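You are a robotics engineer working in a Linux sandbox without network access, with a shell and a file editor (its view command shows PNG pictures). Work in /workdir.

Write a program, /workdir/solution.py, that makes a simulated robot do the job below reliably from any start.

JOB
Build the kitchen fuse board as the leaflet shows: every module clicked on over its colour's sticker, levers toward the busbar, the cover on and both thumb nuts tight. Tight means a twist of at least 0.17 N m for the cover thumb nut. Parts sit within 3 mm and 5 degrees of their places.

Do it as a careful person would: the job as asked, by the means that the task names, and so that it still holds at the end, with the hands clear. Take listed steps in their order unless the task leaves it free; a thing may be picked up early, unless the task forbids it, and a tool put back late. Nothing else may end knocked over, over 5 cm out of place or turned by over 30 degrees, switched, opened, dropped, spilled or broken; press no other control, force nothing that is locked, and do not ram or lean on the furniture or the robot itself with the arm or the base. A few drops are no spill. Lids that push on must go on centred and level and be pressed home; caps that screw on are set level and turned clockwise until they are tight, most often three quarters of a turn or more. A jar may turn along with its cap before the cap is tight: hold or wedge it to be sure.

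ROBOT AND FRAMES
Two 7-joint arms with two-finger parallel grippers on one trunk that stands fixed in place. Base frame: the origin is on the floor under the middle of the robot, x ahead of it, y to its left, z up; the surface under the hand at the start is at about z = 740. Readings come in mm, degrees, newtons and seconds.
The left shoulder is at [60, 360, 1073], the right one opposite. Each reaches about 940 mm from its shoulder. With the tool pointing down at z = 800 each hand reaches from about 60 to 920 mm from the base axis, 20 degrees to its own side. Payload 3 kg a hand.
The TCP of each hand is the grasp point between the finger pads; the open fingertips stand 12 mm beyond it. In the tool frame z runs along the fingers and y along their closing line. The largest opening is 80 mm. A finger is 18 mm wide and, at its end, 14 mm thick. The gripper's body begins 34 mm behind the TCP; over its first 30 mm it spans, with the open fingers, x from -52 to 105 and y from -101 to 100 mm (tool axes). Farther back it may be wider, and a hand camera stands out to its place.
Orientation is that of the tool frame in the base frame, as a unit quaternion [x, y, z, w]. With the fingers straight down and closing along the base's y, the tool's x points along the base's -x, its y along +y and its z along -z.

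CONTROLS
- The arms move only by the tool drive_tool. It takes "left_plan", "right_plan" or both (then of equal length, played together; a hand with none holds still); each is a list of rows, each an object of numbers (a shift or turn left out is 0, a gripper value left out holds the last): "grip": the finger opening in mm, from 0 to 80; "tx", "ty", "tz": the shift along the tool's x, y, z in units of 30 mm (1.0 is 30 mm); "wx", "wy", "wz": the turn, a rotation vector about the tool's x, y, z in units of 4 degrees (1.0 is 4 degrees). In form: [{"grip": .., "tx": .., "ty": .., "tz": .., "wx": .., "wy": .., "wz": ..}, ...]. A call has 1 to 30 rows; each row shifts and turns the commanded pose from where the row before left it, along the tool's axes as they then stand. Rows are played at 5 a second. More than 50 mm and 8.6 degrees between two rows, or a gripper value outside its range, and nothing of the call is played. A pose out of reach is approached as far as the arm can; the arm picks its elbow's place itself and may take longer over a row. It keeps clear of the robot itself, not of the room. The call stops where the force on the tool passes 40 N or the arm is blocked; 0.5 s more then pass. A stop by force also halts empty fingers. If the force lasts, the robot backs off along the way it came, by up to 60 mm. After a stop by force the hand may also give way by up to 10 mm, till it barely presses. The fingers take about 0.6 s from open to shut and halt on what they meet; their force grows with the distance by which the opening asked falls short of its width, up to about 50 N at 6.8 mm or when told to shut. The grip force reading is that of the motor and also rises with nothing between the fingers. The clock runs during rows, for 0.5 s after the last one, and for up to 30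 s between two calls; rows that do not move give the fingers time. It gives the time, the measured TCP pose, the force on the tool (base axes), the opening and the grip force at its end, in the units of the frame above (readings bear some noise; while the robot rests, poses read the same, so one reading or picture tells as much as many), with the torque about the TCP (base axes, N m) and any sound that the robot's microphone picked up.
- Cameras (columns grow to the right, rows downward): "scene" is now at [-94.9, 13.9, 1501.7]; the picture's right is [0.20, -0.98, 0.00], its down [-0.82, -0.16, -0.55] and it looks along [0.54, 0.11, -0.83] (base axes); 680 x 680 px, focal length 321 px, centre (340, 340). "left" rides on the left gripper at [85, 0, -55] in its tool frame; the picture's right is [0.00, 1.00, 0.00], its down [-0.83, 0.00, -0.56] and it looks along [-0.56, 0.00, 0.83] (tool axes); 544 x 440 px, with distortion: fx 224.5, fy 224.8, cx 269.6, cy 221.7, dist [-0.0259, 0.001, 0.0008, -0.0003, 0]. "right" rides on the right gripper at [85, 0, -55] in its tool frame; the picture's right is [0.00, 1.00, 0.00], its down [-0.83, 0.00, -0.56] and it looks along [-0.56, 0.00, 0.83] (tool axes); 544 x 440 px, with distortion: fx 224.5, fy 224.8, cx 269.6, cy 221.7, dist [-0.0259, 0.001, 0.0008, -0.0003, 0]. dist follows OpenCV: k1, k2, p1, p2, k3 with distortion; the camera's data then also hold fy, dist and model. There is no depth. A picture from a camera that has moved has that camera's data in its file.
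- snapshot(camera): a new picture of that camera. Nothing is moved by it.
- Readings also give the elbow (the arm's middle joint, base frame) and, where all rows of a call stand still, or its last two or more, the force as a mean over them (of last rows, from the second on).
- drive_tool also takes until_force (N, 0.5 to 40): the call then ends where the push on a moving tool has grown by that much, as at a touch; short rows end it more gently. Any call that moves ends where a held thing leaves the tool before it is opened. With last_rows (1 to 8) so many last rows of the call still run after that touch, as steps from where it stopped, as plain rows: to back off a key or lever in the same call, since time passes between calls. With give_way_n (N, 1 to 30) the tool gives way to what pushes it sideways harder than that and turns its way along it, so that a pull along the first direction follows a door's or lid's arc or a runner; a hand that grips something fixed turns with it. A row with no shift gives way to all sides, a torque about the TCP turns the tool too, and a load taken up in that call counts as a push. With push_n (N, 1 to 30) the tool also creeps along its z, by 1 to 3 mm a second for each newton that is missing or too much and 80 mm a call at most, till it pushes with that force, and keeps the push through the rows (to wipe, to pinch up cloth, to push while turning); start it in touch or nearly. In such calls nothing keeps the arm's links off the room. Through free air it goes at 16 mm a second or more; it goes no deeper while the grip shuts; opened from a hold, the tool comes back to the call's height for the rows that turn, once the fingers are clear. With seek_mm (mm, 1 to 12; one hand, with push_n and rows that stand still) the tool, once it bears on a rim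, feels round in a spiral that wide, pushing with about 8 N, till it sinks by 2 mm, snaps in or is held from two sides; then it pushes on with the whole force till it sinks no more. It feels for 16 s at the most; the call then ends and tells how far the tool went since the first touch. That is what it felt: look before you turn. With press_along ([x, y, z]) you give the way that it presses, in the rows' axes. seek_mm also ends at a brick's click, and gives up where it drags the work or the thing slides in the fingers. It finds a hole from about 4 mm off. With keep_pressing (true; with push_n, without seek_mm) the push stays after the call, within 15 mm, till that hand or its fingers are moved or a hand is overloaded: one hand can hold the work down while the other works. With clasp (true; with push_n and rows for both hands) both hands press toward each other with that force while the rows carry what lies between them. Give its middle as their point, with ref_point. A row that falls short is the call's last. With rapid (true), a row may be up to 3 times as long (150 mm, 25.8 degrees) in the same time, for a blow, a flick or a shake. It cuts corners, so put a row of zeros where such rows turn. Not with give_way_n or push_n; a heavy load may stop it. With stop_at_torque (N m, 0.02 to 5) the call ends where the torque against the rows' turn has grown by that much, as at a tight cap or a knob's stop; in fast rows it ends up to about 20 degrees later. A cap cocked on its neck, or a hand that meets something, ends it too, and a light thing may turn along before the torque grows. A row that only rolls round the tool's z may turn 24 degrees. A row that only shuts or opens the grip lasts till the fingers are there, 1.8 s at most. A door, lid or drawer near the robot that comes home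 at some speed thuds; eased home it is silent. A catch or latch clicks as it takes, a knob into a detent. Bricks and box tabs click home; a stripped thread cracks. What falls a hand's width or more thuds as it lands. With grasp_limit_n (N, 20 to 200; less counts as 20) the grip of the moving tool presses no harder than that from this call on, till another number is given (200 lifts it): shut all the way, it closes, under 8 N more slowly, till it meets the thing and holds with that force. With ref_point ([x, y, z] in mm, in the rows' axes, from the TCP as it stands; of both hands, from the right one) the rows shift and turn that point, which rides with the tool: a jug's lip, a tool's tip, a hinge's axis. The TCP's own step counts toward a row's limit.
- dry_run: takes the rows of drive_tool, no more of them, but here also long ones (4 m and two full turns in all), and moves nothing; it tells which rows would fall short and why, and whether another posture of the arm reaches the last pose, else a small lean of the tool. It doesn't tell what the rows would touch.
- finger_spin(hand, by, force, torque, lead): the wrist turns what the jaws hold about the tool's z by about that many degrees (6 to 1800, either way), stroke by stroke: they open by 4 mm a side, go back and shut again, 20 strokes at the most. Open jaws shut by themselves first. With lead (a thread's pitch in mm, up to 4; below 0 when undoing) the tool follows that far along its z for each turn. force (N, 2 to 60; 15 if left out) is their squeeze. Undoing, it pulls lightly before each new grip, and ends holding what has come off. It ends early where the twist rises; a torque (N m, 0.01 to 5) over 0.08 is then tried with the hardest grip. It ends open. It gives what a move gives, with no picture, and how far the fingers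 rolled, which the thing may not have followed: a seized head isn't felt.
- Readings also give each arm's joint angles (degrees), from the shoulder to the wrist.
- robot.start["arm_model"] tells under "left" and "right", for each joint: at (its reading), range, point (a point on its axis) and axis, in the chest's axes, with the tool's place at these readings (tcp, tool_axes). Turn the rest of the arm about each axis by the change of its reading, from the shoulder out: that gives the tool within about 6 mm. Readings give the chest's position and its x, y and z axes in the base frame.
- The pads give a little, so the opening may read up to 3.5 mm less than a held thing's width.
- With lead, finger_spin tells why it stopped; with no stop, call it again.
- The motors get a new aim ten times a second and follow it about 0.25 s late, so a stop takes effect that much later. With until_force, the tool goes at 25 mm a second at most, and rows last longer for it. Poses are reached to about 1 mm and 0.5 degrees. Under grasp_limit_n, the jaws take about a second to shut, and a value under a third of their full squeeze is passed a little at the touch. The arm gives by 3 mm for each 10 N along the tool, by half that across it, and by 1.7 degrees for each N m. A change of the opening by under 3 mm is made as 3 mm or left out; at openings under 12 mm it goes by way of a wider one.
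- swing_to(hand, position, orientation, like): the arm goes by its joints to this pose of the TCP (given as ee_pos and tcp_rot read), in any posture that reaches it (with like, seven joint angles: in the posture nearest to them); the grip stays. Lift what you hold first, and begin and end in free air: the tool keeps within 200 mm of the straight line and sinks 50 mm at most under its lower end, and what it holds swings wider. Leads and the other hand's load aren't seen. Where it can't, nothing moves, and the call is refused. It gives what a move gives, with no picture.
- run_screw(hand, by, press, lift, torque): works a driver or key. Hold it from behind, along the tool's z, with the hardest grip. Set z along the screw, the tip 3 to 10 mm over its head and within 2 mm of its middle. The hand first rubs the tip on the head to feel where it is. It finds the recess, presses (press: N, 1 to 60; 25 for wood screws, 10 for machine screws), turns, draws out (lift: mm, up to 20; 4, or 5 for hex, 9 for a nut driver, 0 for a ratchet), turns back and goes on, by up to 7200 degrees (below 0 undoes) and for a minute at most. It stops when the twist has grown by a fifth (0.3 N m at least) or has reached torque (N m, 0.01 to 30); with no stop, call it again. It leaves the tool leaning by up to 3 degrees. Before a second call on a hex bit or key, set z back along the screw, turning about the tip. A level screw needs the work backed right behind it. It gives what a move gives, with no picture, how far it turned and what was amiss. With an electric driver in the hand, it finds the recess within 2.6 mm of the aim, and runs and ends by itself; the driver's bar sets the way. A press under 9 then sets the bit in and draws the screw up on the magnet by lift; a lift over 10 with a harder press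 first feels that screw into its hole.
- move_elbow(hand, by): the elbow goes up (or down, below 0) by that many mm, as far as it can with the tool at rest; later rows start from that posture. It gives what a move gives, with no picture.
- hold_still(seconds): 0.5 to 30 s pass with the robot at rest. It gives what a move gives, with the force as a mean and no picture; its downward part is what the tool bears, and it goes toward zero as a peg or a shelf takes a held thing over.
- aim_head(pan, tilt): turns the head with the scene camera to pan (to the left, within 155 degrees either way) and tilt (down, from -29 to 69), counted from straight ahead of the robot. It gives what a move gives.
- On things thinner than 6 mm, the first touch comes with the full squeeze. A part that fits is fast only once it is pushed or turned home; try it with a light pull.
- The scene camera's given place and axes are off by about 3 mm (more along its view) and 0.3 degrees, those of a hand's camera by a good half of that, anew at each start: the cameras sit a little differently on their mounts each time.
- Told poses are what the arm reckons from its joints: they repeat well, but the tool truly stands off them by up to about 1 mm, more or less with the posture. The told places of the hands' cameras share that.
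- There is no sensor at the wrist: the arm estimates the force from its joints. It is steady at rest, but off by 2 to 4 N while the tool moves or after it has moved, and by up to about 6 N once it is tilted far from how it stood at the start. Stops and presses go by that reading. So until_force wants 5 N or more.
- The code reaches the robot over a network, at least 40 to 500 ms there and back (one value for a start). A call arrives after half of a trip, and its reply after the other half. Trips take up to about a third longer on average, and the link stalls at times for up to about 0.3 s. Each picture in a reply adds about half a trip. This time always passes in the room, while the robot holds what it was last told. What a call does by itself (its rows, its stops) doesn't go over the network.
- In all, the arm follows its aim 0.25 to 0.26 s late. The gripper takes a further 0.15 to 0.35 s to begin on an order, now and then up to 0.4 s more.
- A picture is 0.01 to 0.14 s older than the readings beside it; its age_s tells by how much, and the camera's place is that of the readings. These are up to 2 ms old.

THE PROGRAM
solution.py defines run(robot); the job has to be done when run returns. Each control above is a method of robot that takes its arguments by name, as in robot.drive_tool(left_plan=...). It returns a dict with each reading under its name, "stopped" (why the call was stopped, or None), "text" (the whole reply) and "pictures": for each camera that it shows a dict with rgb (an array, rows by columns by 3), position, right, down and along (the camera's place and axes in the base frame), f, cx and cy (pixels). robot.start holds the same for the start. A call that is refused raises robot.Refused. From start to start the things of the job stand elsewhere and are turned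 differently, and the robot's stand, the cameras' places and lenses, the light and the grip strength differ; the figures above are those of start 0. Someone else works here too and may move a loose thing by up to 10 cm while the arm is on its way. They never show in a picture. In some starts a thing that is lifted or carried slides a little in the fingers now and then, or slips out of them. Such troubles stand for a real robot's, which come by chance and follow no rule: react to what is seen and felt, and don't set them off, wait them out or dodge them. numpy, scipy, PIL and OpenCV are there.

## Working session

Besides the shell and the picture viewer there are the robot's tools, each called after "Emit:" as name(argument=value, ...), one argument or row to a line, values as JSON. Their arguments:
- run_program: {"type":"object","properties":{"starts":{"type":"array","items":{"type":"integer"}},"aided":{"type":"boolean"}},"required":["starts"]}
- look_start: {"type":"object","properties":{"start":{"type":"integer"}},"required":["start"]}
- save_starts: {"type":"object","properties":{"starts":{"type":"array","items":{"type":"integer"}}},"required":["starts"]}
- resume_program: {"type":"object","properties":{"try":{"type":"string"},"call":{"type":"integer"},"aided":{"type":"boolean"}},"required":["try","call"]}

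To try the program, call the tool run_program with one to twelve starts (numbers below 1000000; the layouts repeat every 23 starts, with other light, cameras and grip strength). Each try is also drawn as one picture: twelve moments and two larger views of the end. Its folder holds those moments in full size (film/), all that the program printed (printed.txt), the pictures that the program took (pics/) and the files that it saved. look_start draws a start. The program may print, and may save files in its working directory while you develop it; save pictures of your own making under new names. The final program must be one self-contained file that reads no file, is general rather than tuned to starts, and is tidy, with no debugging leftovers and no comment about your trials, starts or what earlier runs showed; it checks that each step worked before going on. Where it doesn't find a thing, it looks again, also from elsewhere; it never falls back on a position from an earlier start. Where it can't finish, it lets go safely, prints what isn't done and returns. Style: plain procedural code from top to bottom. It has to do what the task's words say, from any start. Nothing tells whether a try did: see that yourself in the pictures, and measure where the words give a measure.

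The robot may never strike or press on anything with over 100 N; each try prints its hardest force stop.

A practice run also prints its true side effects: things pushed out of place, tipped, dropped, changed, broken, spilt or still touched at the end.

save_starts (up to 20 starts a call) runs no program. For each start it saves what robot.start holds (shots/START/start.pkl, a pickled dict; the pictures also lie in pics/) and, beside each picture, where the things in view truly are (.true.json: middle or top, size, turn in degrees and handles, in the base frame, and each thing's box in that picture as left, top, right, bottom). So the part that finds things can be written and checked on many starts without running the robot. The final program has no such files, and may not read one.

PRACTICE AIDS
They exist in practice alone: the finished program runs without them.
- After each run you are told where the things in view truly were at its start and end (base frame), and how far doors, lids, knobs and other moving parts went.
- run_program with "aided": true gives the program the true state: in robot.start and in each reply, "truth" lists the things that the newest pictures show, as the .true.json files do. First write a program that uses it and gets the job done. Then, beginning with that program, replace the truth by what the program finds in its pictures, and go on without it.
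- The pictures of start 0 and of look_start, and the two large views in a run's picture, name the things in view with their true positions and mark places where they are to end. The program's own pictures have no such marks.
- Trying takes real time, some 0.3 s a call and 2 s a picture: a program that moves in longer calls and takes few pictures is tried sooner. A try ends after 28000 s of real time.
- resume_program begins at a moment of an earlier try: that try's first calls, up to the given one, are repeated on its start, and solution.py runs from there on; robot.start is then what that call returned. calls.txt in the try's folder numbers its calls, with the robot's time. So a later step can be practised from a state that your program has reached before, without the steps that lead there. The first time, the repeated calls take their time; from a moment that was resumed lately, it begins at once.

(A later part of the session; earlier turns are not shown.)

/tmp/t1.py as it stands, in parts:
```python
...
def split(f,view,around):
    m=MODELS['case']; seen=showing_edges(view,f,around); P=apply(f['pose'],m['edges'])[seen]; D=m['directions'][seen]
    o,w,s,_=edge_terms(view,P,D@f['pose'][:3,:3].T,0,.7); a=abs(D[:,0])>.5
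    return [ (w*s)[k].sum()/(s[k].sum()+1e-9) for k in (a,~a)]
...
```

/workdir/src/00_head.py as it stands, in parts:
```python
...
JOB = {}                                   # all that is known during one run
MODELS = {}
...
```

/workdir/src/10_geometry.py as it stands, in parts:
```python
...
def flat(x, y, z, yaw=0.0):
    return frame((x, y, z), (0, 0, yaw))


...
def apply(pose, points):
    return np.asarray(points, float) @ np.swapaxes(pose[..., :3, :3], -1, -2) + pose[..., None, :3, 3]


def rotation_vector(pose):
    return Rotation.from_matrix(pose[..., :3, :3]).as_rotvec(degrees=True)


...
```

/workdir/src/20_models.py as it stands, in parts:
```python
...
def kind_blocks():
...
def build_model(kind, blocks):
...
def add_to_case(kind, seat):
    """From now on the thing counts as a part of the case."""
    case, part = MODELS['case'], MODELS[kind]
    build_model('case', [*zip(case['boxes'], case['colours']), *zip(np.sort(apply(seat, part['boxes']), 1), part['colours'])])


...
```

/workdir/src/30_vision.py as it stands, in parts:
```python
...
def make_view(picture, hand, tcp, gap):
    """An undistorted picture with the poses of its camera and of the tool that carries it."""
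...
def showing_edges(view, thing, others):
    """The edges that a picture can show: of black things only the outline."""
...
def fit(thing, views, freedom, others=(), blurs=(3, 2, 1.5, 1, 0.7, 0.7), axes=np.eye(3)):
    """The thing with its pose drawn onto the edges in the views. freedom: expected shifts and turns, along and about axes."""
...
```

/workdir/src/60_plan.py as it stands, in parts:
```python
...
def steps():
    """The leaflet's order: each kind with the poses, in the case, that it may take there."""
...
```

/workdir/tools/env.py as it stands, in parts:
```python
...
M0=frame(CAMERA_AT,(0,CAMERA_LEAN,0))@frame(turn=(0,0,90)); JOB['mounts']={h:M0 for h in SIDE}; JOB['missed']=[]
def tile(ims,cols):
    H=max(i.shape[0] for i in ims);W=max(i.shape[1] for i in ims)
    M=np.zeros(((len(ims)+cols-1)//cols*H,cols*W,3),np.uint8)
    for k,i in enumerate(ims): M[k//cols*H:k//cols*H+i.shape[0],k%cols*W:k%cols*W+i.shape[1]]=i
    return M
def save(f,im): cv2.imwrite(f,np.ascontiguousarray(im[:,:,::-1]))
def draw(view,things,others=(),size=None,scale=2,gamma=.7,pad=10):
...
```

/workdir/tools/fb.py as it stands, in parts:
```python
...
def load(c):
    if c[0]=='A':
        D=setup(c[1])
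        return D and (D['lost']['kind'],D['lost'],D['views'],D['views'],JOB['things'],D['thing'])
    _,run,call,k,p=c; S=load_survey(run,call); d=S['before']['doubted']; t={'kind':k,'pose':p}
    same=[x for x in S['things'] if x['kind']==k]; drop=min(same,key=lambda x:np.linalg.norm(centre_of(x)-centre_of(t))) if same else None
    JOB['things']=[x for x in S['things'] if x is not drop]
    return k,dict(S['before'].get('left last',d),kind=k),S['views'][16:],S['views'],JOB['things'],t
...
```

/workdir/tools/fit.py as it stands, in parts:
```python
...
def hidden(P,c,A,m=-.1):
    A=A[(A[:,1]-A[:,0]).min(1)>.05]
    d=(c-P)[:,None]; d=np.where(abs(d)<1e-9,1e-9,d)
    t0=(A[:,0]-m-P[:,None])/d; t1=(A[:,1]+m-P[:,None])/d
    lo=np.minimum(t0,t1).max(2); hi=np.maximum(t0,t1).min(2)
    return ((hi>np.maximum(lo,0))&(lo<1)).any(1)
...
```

View /workdir/view/a.png

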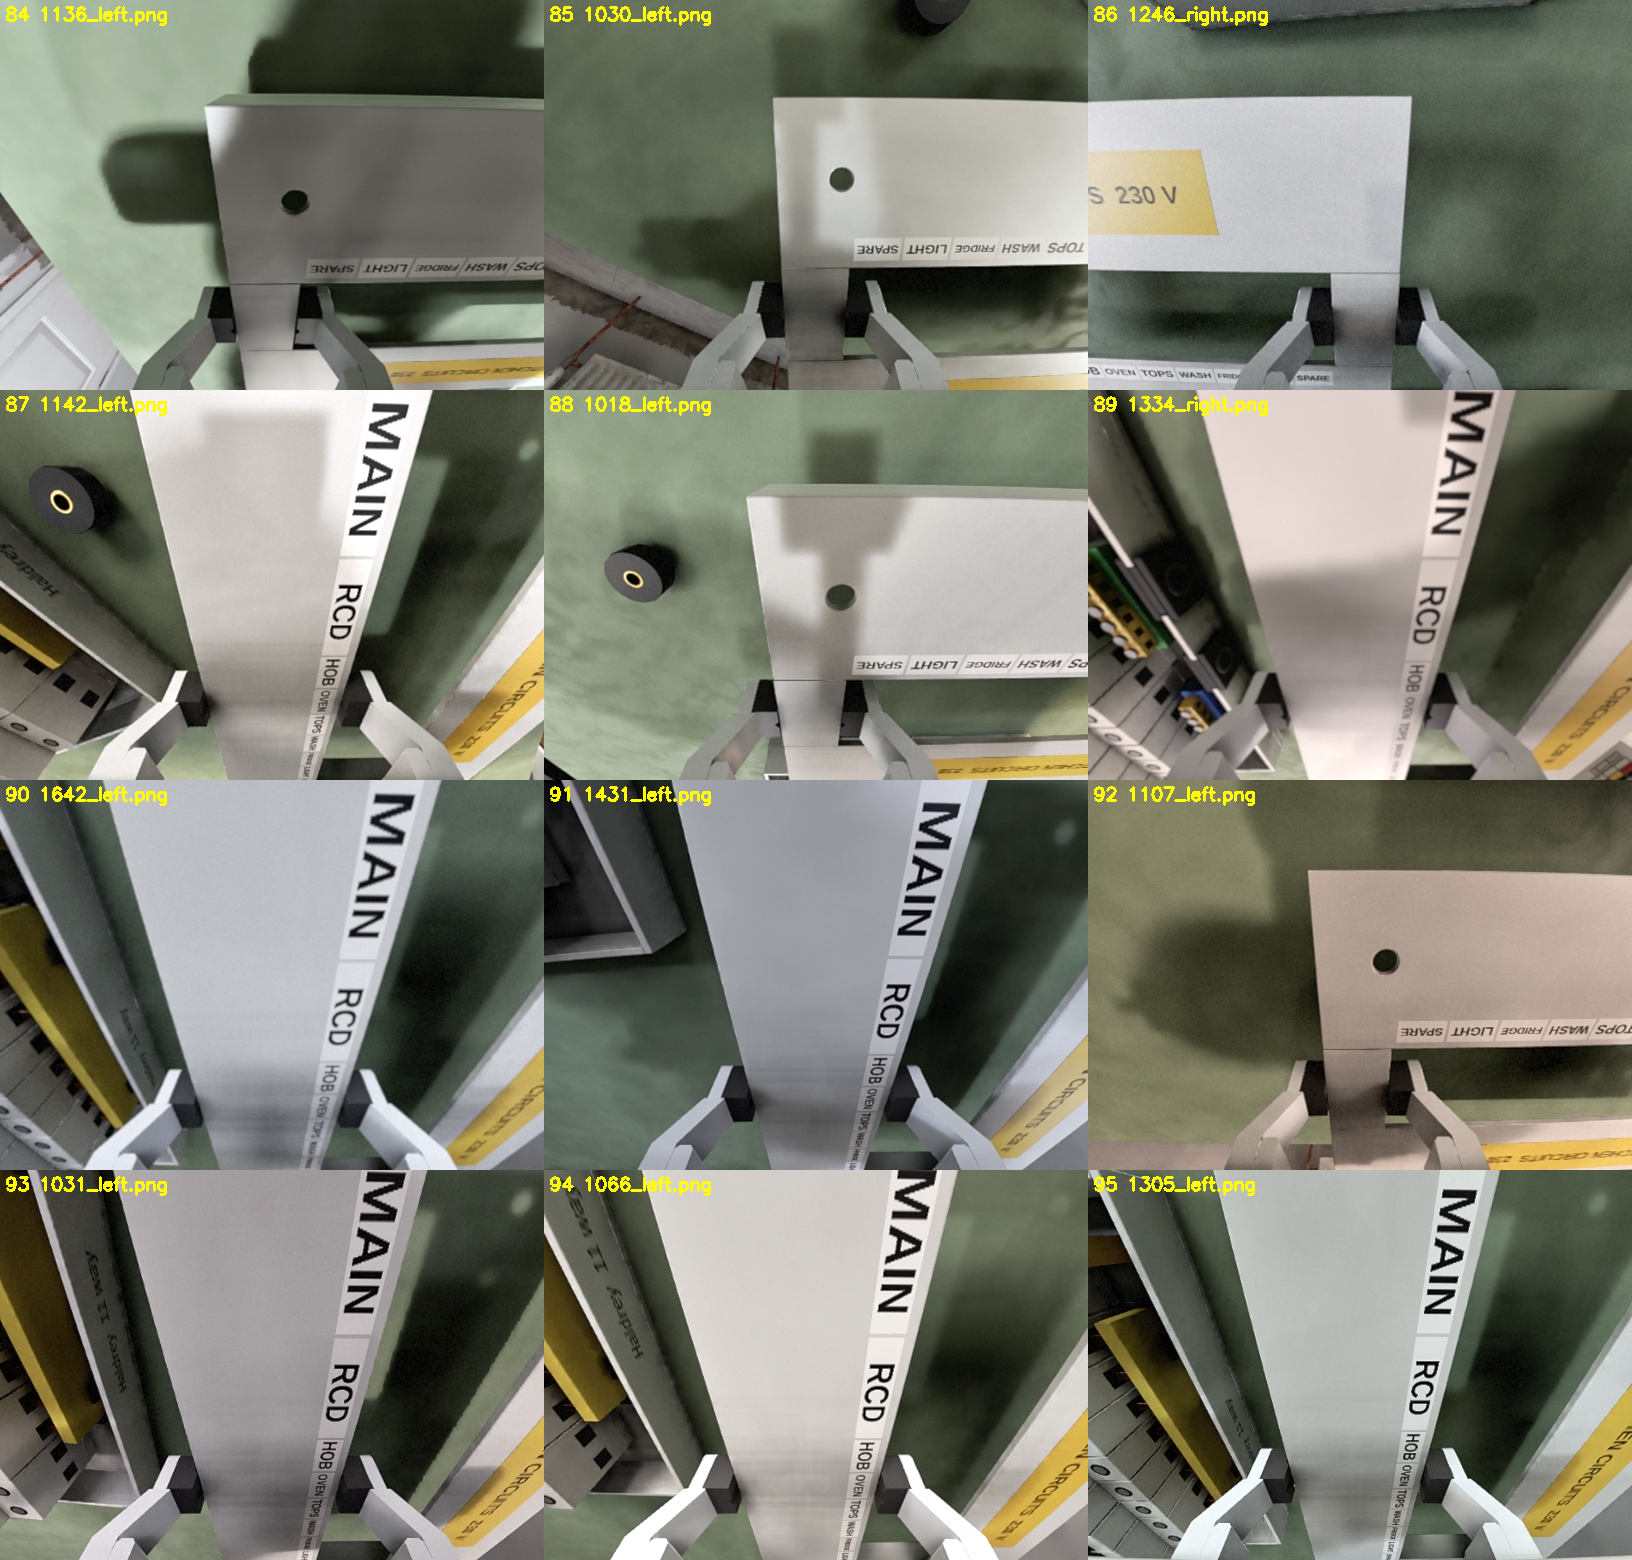

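View /workdir/view/b.png

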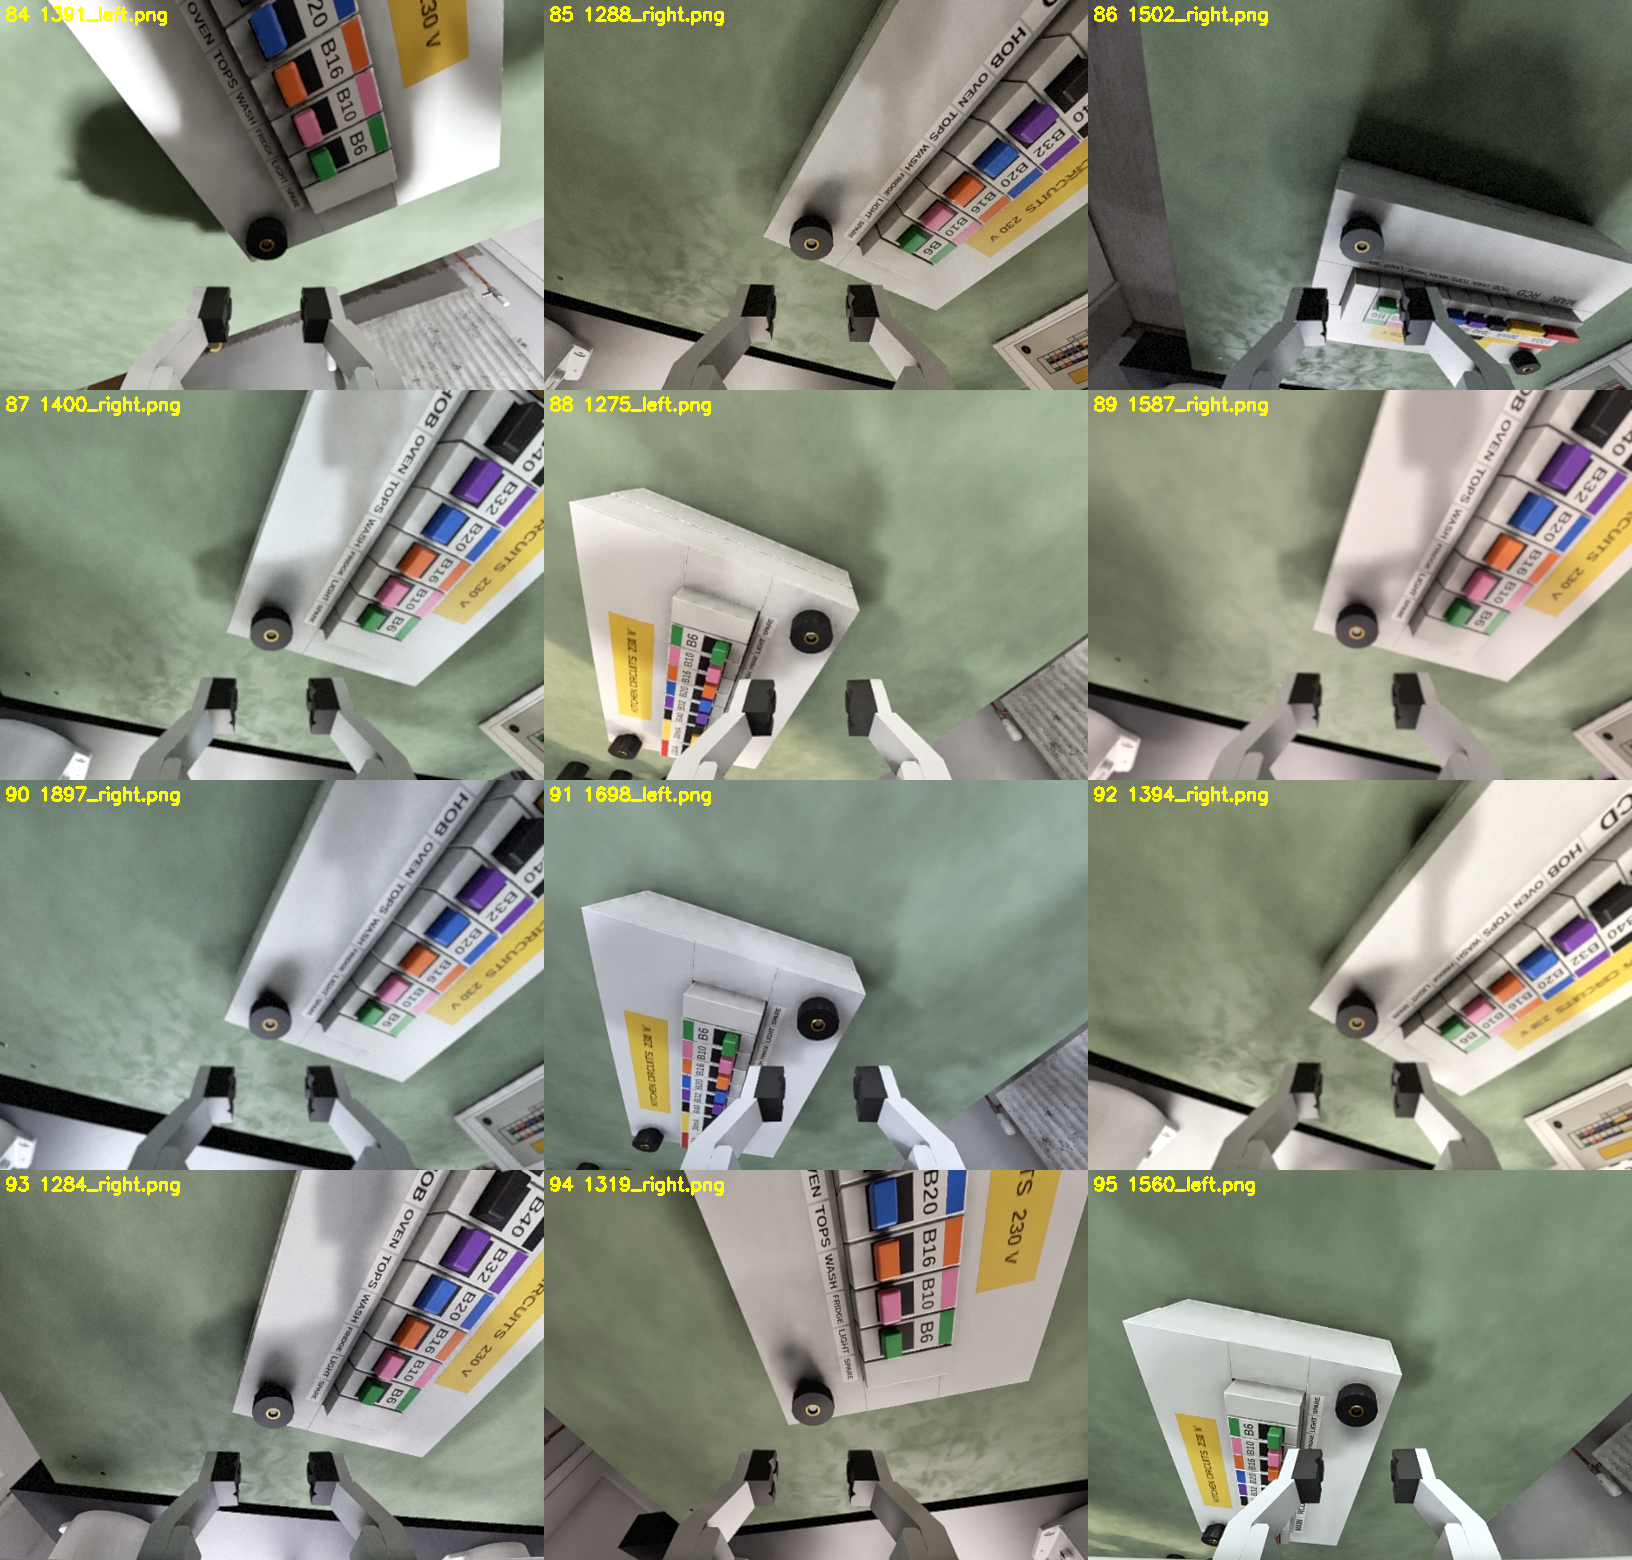

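```bash
cd /workdir; python - <<'E'
import sys,glob,cv2,json,numpy as np,os
A,B=[],[]
for run in sorted(glob.glob('runs/042_start*')):
    pics=sorted((f for f in glob.glob(run+'/pics/*.png') if 'scene' not in f),key=lambda f:int(os.path.basename(f).split('_')[0]))
    k=-19 if not run.endswith('92') else -22
    for out,f in ((A,pics[k]),(B,pics[k-5])):
        im=(255*(cv2.imread(f)[:390]/255)**0.6).astype(np.uint8); cv2.putText(im,run.split('start')[1]+' '+os.path.basename(f),(5,20),0,0.6,(0,255,255),2); out.append(im)
for name,ims in (('a',A),('b',B)):
    cv2.imwrite('view/%s.png'%name,np.vstack([np.hstack(ims[r:r+3]) for r in range(0,12,3)]))
E
```

```text
(no output)
```

View /workdir/view/a.png

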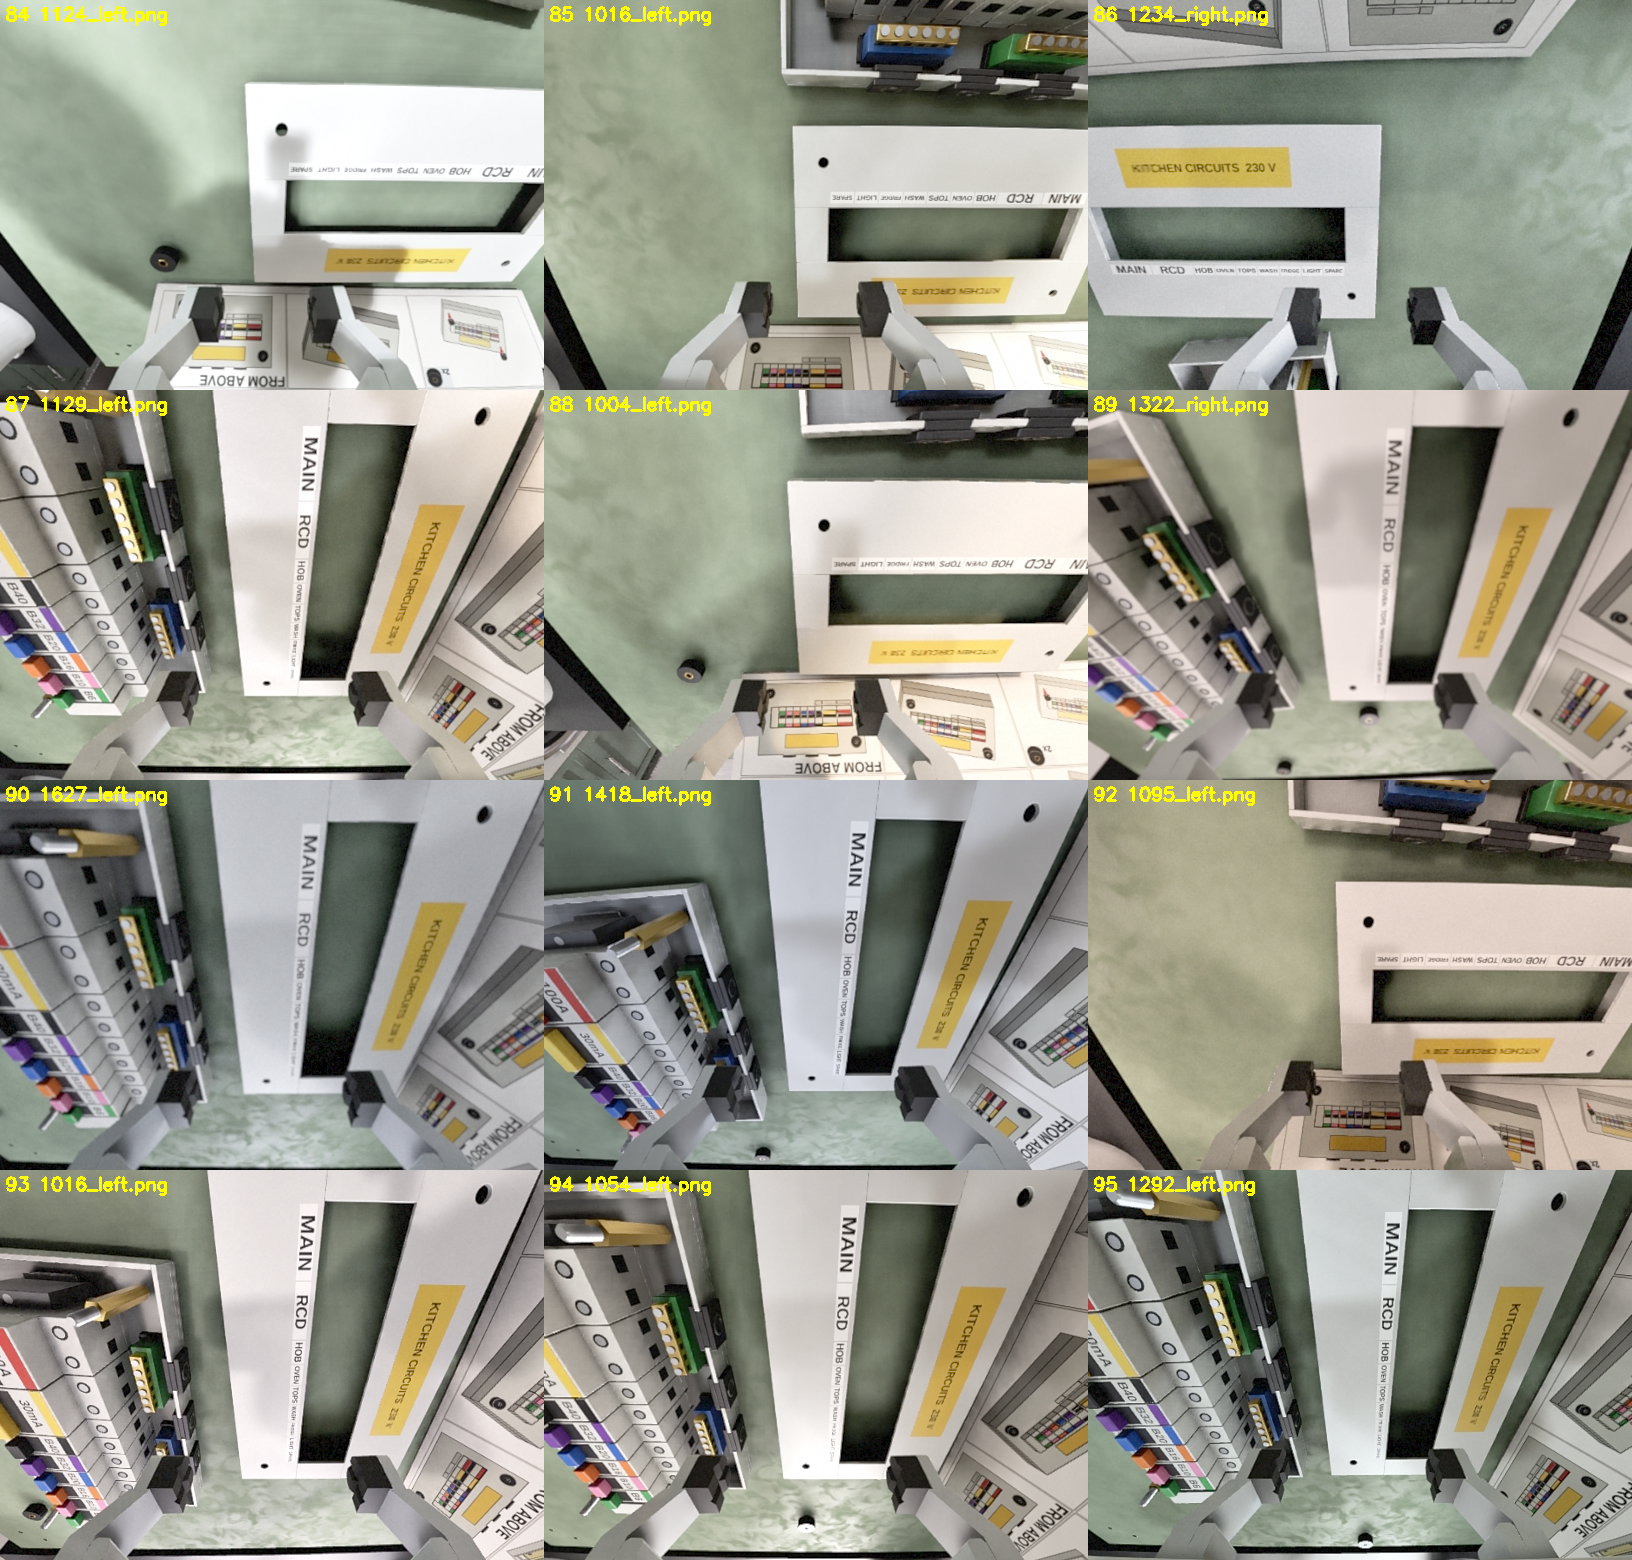

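```bash
cd /workdir; export OMP_NUM_THREADS=1; cat > tools/hidden.py <<'E'
# measures the parts under the cover in the last pictures of the open case; hidden.py RUN x y yaw
import sys; A=sys.argv[1:]; sys.argv=['x']
exec(open('/workdir/tools/env.py').read())
JOB['table']=740.0; JOB['case']=None
run=A[0]; pics=sorted((f for f in glob.glob(run+'/pics/*.png') if 'scene' not in f),key=lambda f:int(os.path.basename(f).split('_')[0]))
k=-19 if not run.endswith('92') else -22
def view(f):
    j=json.load(open(f[:-4]+'.json')); j['rgb']=cv2.imread(f)[...,::-1]; h='left' if 'left' in f else 'right'
    axes=np.array([j[a] for a in('right','down','along')]).T; tool=axes@M0[:3,:3].T
    return make_view(j,h,np.array(j['position'])-tool@M0[:3,3],50)
parts=[(kind,seats[0]) for kind,seats in steps() if kind not in('cover','nut')]
build_model('case',kind_blocks()['case'])
import copy; bare=copy.deepcopy(MODELS['case']); MODELS['bare']=bare
for kind,seat in parts: add_to_case(kind,seat)
res={}
for f in pics[k-24:k+1]:
    v=view(f); best=None
    for yaw in (0,180):
        c=fit({'kind':'case','pose':flat(float(A[1]),float(A[2]),740,float(A[3])+yaw)},[v],np.array([3,3,2,.4,.4,2]),[],blurs=(4,3,2,1.5,1,.7,.7))
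        if best is None or c['sharpness']>best['sharpness']: best=c
    if best['sharpness']<0.3 or best['samples']<300: continue
    for n,(kind,seat) in enumerate(parts):
        if kind not in('busbar','neutral bar','earth bar','end stop'): continue
        place=best['pose']@seat; others=[dict(kind='bare',pose=best['pose'])]+[dict(kind=q,pose=best['pose']@s) for m,(q,s) in enumerate(parts) if m!=n]
        t=fit(dict(kind=kind,pose=place),[v],np.full(6,2.0),others)
        if t['samples']>30 and t['sharpness']>0.3:
            d=np.linalg.inv(place)@t['pose']; res.setdefault((n,kind),[]).append(np.r_[apply(d,[MODELS[kind]['middle']])[0]-MODELS[kind]['middle'],rotation_vector(d)])
out=[]
for n,(kind,seat) in enumerate(parts):
    if kind in('busbar','neutral bar','earth bar','end stop'):
        r=res.get((n,kind)); m=r and np.median(r[-3:] if kind=='end stop' else r,0)
        out.append('%s %s'%(kind[:7],'unseen' if not r else '%.1fmm %.1fdeg (%d)'%(np.linalg.norm(m[:3]),np.linalg.norm(m[3:]),len(r))))
print(run[-2:],'; '.join(out))
E
cat > /tmp/cases.txt <<'E'
84 535 103 85
85 568 26 178
86 564 100 93
87 575 33 179
88 573 -78 180
89 571 24 -175
90 619 -16 180
91 518 33 -176
92 551 126 176
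93 521 86 172
94 562 -26 180
95 567 -13 -179
E
awk '{print "runs/042_start"$1,$2,$3,$4}' /tmp/cases.txt | xargs -P2 -L1 python tools/hidden.py 2>&1 | sort | cut -c1-220
python - <<'E'
import glob
for run in sorted(glob.glob('runs/042_start*')):
    c=[l.split() for l in open(run+'/calls.txt') if l[0].isdigit()]; s=[int(x[0]) for x in c if x[-1]=='snapshot']
    pairs=[a for a,b in zip(s,s[1:]) if b==a+1]; st=[p for i,p in enumerate(pairs) if i==0 or p-pairs[i-1]>12]
    print(run[-2:],'surveys at',st)
E
```

```text
84 busbar 0.5mm 0.6deg (10); neutral 0.5mm 0.5deg (9); earth b 1.2mm 0.4deg (9); end sto 0.4mm 0.7deg (5); end sto 0.8mm 1.2deg (2)
85 busbar 0.3mm 1.7deg (10); neutral 1.2mm 0.9deg (9); earth b 1.0mm 0.8deg (9); end sto 2.2mm 1.7deg (1); end sto 0.7mm 1.6deg (1)
86 busbar 0.8mm 0.3deg (8); neutral 0.7mm 0.9deg (10); earth b 0.7mm 0.5deg (10); end sto 0.4mm 0.3deg (8); end sto 1.6mm 2.4deg (3)
87 busbar 0.6mm 1.1deg (9); neutral 1.6mm 1.5deg (8); earth b 1.8mm 0.6deg (7); end sto 0.9mm 1.4deg (1); end sto 0.1mm 0.0deg (1)
88 busbar 0.5mm 0.7deg (11); neutral 1.7mm 1.5deg (10); earth b 1.0mm 0.8deg (7); end sto 1.1mm 1.2deg (1); end sto 0.2mm 0.1deg (2)
89 busbar 0.4mm 0.8deg (7); neutral 1.6mm 0.9deg (4); earth b 2.2mm 0.7deg (4); end sto unseen; end sto 0.6mm 1.6deg (1)
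90 busbar 0.6mm 0.5deg (8); neutral 2.4mm 1.6deg (7); earth b 1.4mm 0.6deg (4); end sto 1.2mm 1.4deg (1); end sto 1.3mm 1.0deg (1)
91 busbar 0.3mm 0.7deg (12); neutral 1.5mm 1.3deg (10); earth b 1.1mm 1.0deg (8); end sto 1.6mm 0.7deg (1); end sto unseen
92 busbar 0.3mm 1.3deg (12); neutral 1.3mm 0.8deg (9); earth b 0.6mm 0.1deg (10); end sto 0.7mm 0.4deg (1); end sto 1.0mm 2.3deg (1)
93 busbar 0.1mm 0.9deg (11); neutral 1.3mm 1.2deg (11); earth b 0.9mm 0.5deg (12); end sto 0.8mm 0.7deg (2); end sto 1.0mm 0.3deg (2)
94 busbar 0.5mm 1.3deg (10); neutral 1.2mm 1.6deg (10); earth b 0.6mm 1.3deg (7); end sto unseen; end sto 1.1mm 0.8deg (1)
95 busbar 0.2mm 1.9deg (14); neutral 1.2mm 1.2deg (14); earth b 0.5mm 0.6deg (12); end sto unseen; end sto 0.5mm 0.2deg (2)
84 surveys at [4, 895, 952]
85 surveys at [4]
86 surveys at [4, 767, 1104]
87 surveys at [4, 870]
88 surveys at [4]
89 surveys at [4, 352, 541, 661]
90 surveys at [4, 302, 605, 700, 773, 1055, 1243, 1306]
91 surveys at [4, 240, 439, 514, 659, 1080]
92 surveys at [4, 172]
93 surveys at [4]
94 surveys at [4]
95 surveys at [4, 224, 346]
```

```bash
cd /workdir; export OMP_NUM_THREADS=1; cat > tools/stops.py <<'E'
import sys; A=sys.argv[1:]; sys.argv=['x']
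src=open('/workdir/tools/hidden.py').read()
tiles=[]
for name,x,y,yaw,sx in (('89',571,24,-175,-104),('91',518,33,-176,104),('94',562,-26,180,-104),('95',567,-13,-179,-104)):
    sys.argv=['x','runs/042_start'+name]
    exec(src.split('res={}')[0])
    got=[]
    for f in pics[k-8:k+4]:
        v=view(f)
        c=max((fit({'kind':'case','pose':flat(x,y,740,yaw+t)},[v],np.array([3,3,2,.4,.4,2]),[],blurs=(4,3,2,1.5,1,.7,.7)) for t in (0,180)),key=lambda c:c['sharpness'])
        t=dict(kind='end stop',pose=c['pose']@flat(sx,0,6)); others=[dict(kind='bare',pose=c['pose'])]+[dict(kind=q,pose=c['pose']@s) for q,s in parts if q!='end stop']
        n=showing_edges(v,t,others).sum()
        if c['sharpness']>0.25 and n>20: got.append((f,v,t,others))
    for f,v,t,others in got[-4:]:
        im=draw(v,[t],others,size=380,gamma=.5,pad=25); cv2.putText(im,name+' '+os.path.basename(f),(5,20),0,0.6,(255,255,0),2); tiles.append(im)
    while len(tiles)%4: tiles.append(np.zeros((10,10,3),np.uint8))
save('view/a.png',tile(tiles,4))
E
python tools/stops.py
```

```text
(no output)
```

View /workdir/view/a.png

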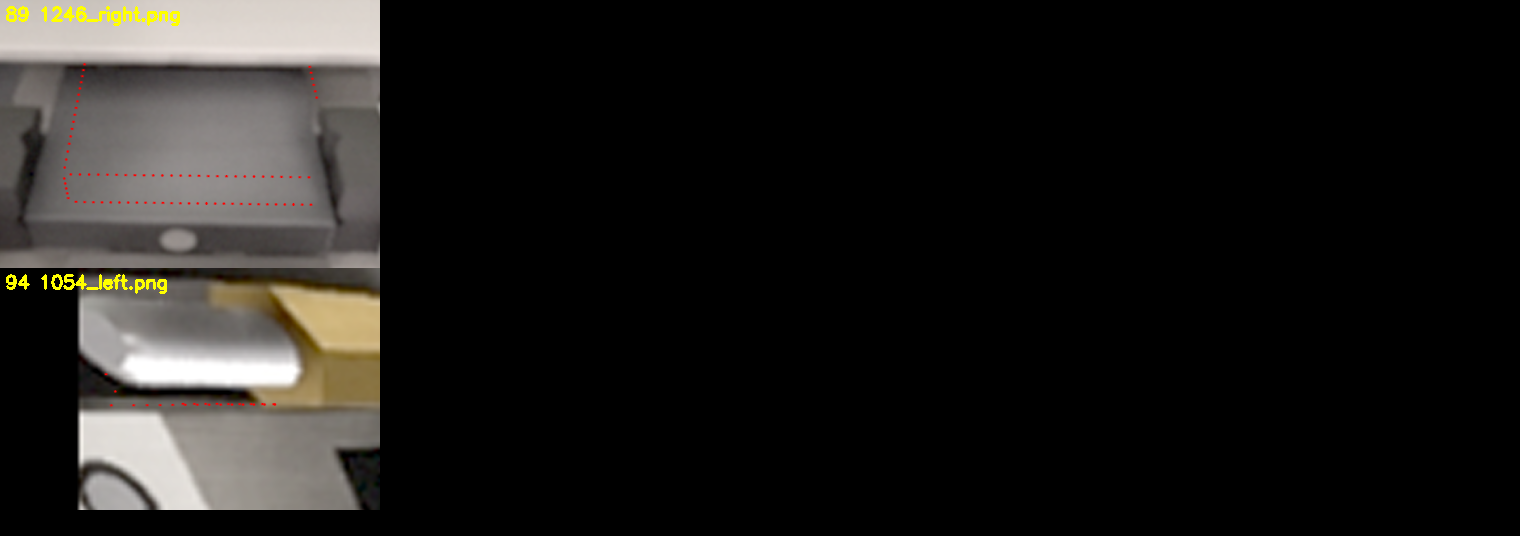

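```bash
cd /workdir; python - <<'E'
import sys,glob,cv2,json,numpy as np,os
rows=[]
for s,ks in (('89',(-26,-25,-24,-20)),('91',(-23,-22,-21,-20)),('94',(-27,-26,-25,-20)),('95',(-27,-26,-25,-20))):
    pics=sorted((f for f in glob.glob('runs/042_start%s/pics/*.png'%s) if 'scene' not in f),key=lambda f:int(os.path.basename(f).split('_')[0]))
    print(s,[os.path.basename(p)[:-4] for p in pics[-32:-16]])
    row=[]
    for k in ks:
        f=pics[k]; im=(255*(cv2.imread(f)[:390,60:484]/255)**0.55).astype(np.uint8); cv2.putText(im,s+' '+os.path.basename(f),(5,20),0,0.6,(0,255,255),2); row.append(im)
    rows.append(np.hstack(row))
cv2.imwrite('view/a.png',np.vstack(rows))
E
```

```text
89 ['1157_left', '1159_left', '1169_left', '1179_left', '1196_left', '1201_left', '1203_left', '1213_left', '1224_right', '1226_right', '1236_right', '1246_right', '1317_right', '1322_right', '1324_right', '1334_right']
91 ['1313_right', '1320_right', '1337_right', '1341_right', '1343_right', '1353_right', '1361_right', '1375_right', '1383_left', '1385_left', '1395_left', '1402_left', '1413_left', '1418_left', '1420_left', '1431_left']
94 ['948_right', '955_right', '971_right', '977_left', '979_left', '990_left', '997_left', '1008_left', '1013_left', '1015_left', '1025_left', '1034_left', '1049_left', '1054_left', '1056_left', '1066_left']
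95 ['1183_right', '1190_right', '1207_right', '1211_right', '1213_right', '1223_right', '1231_right', '1244_right', '1252_left', '1254_left', '1266_left', '1273_left', '1287_left', '1292_left', '1294_left', '1305_left']
```

View /workdir/view/a.png

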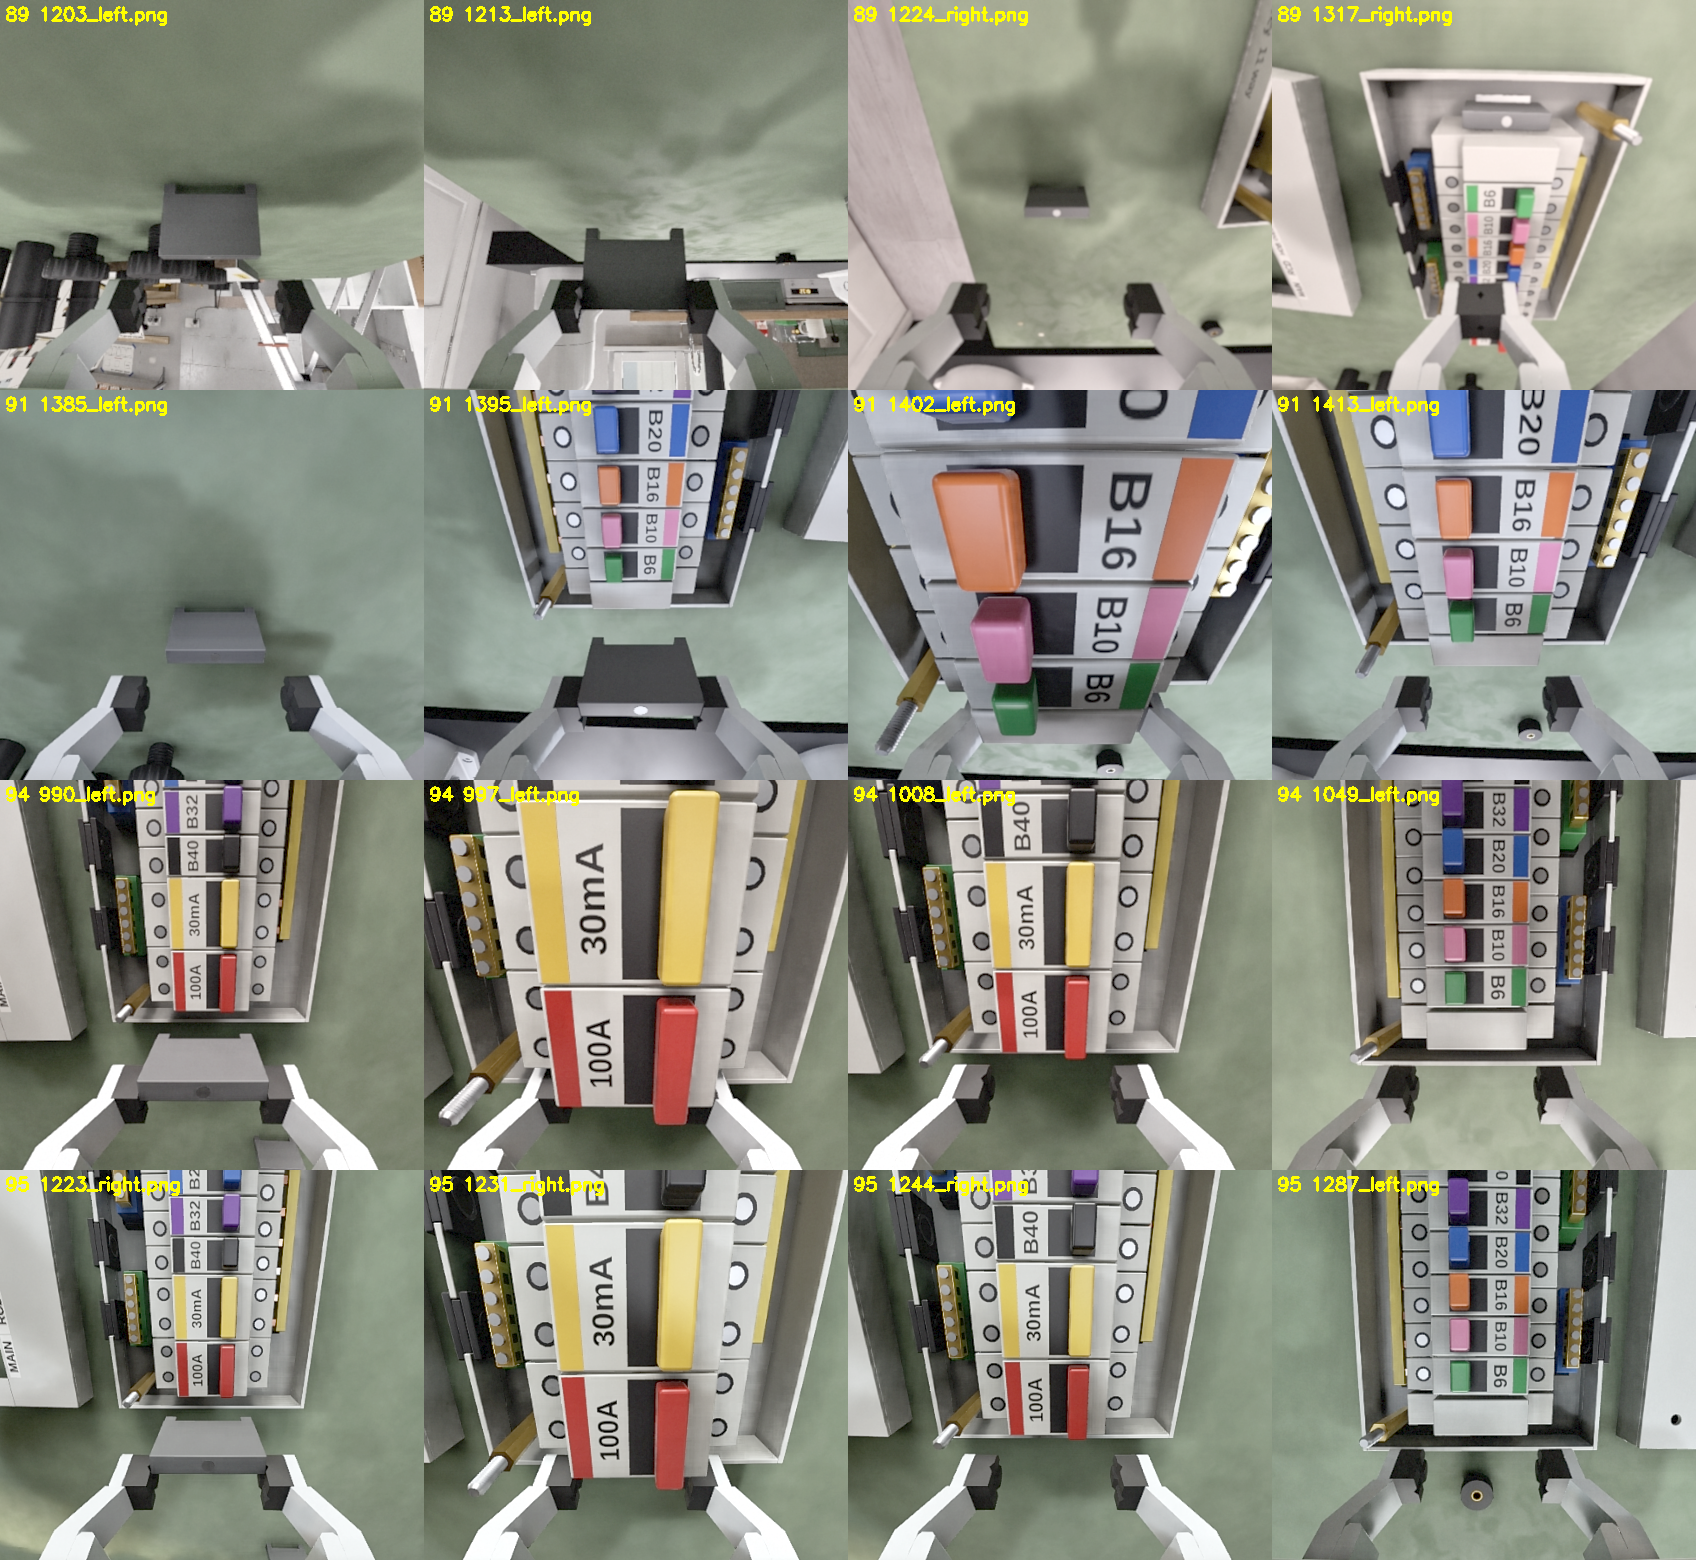

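```bash
cd /workdir; cat > tools/setbacks.py <<'E'
import sys,glob,cv2,json,numpy as np,os
rows=[]
for s in sys.argv[2:]:
    run='runs/%s_start%s'%(sys.argv[1],s)
    pics=sorted((f for f in glob.glob(run+'/pics/*.png') if 'scene' not in f),key=lambda f:int(os.path.basename(f).split('_')[0]))[2:]
    c=[l.split() for l in open(run+'/calls.txt') if l[0].isdigit()]; sn=[int(x[0]) for x in c if x[-1]=='snapshot']
    pairs=[i for i in range(len(sn)-1) if sn[i+1]==sn[i]+1]; st=[p for i,p in enumerate(pairs) if i==0 or sn[p]-sn[pairs[i-1]]>12][1:]
    for i in st:
        j=i-1
        while j>i-9 and sn[j]-sn[j-1]<=4 and os.path.basename(pics[j-1]).split('_')[1]==os.path.basename(pics[i-1]).split('_')[1] and j>i-8: j-=1
        row=[]
        for k in (j-3,j-2,j-1,j,j+3,i+16):
            im=cv2.resize((255*(cv2.imread(pics[k])[:390]/255)**0.6).astype(np.uint8),None,fx=.55,fy=.55,interpolation=cv2.INTER_AREA); cv2.putText(im,'%s %d'%(s,sn[k]),(5,16),0,0.55,(0,255,255),2); row.append(im)
        rows.append(np.hstack(row))
cv2.imwrite('view/a.png',np.vstack(rows))
E
python tools/setbacks.py 042 90
```

```text
(no output)
```

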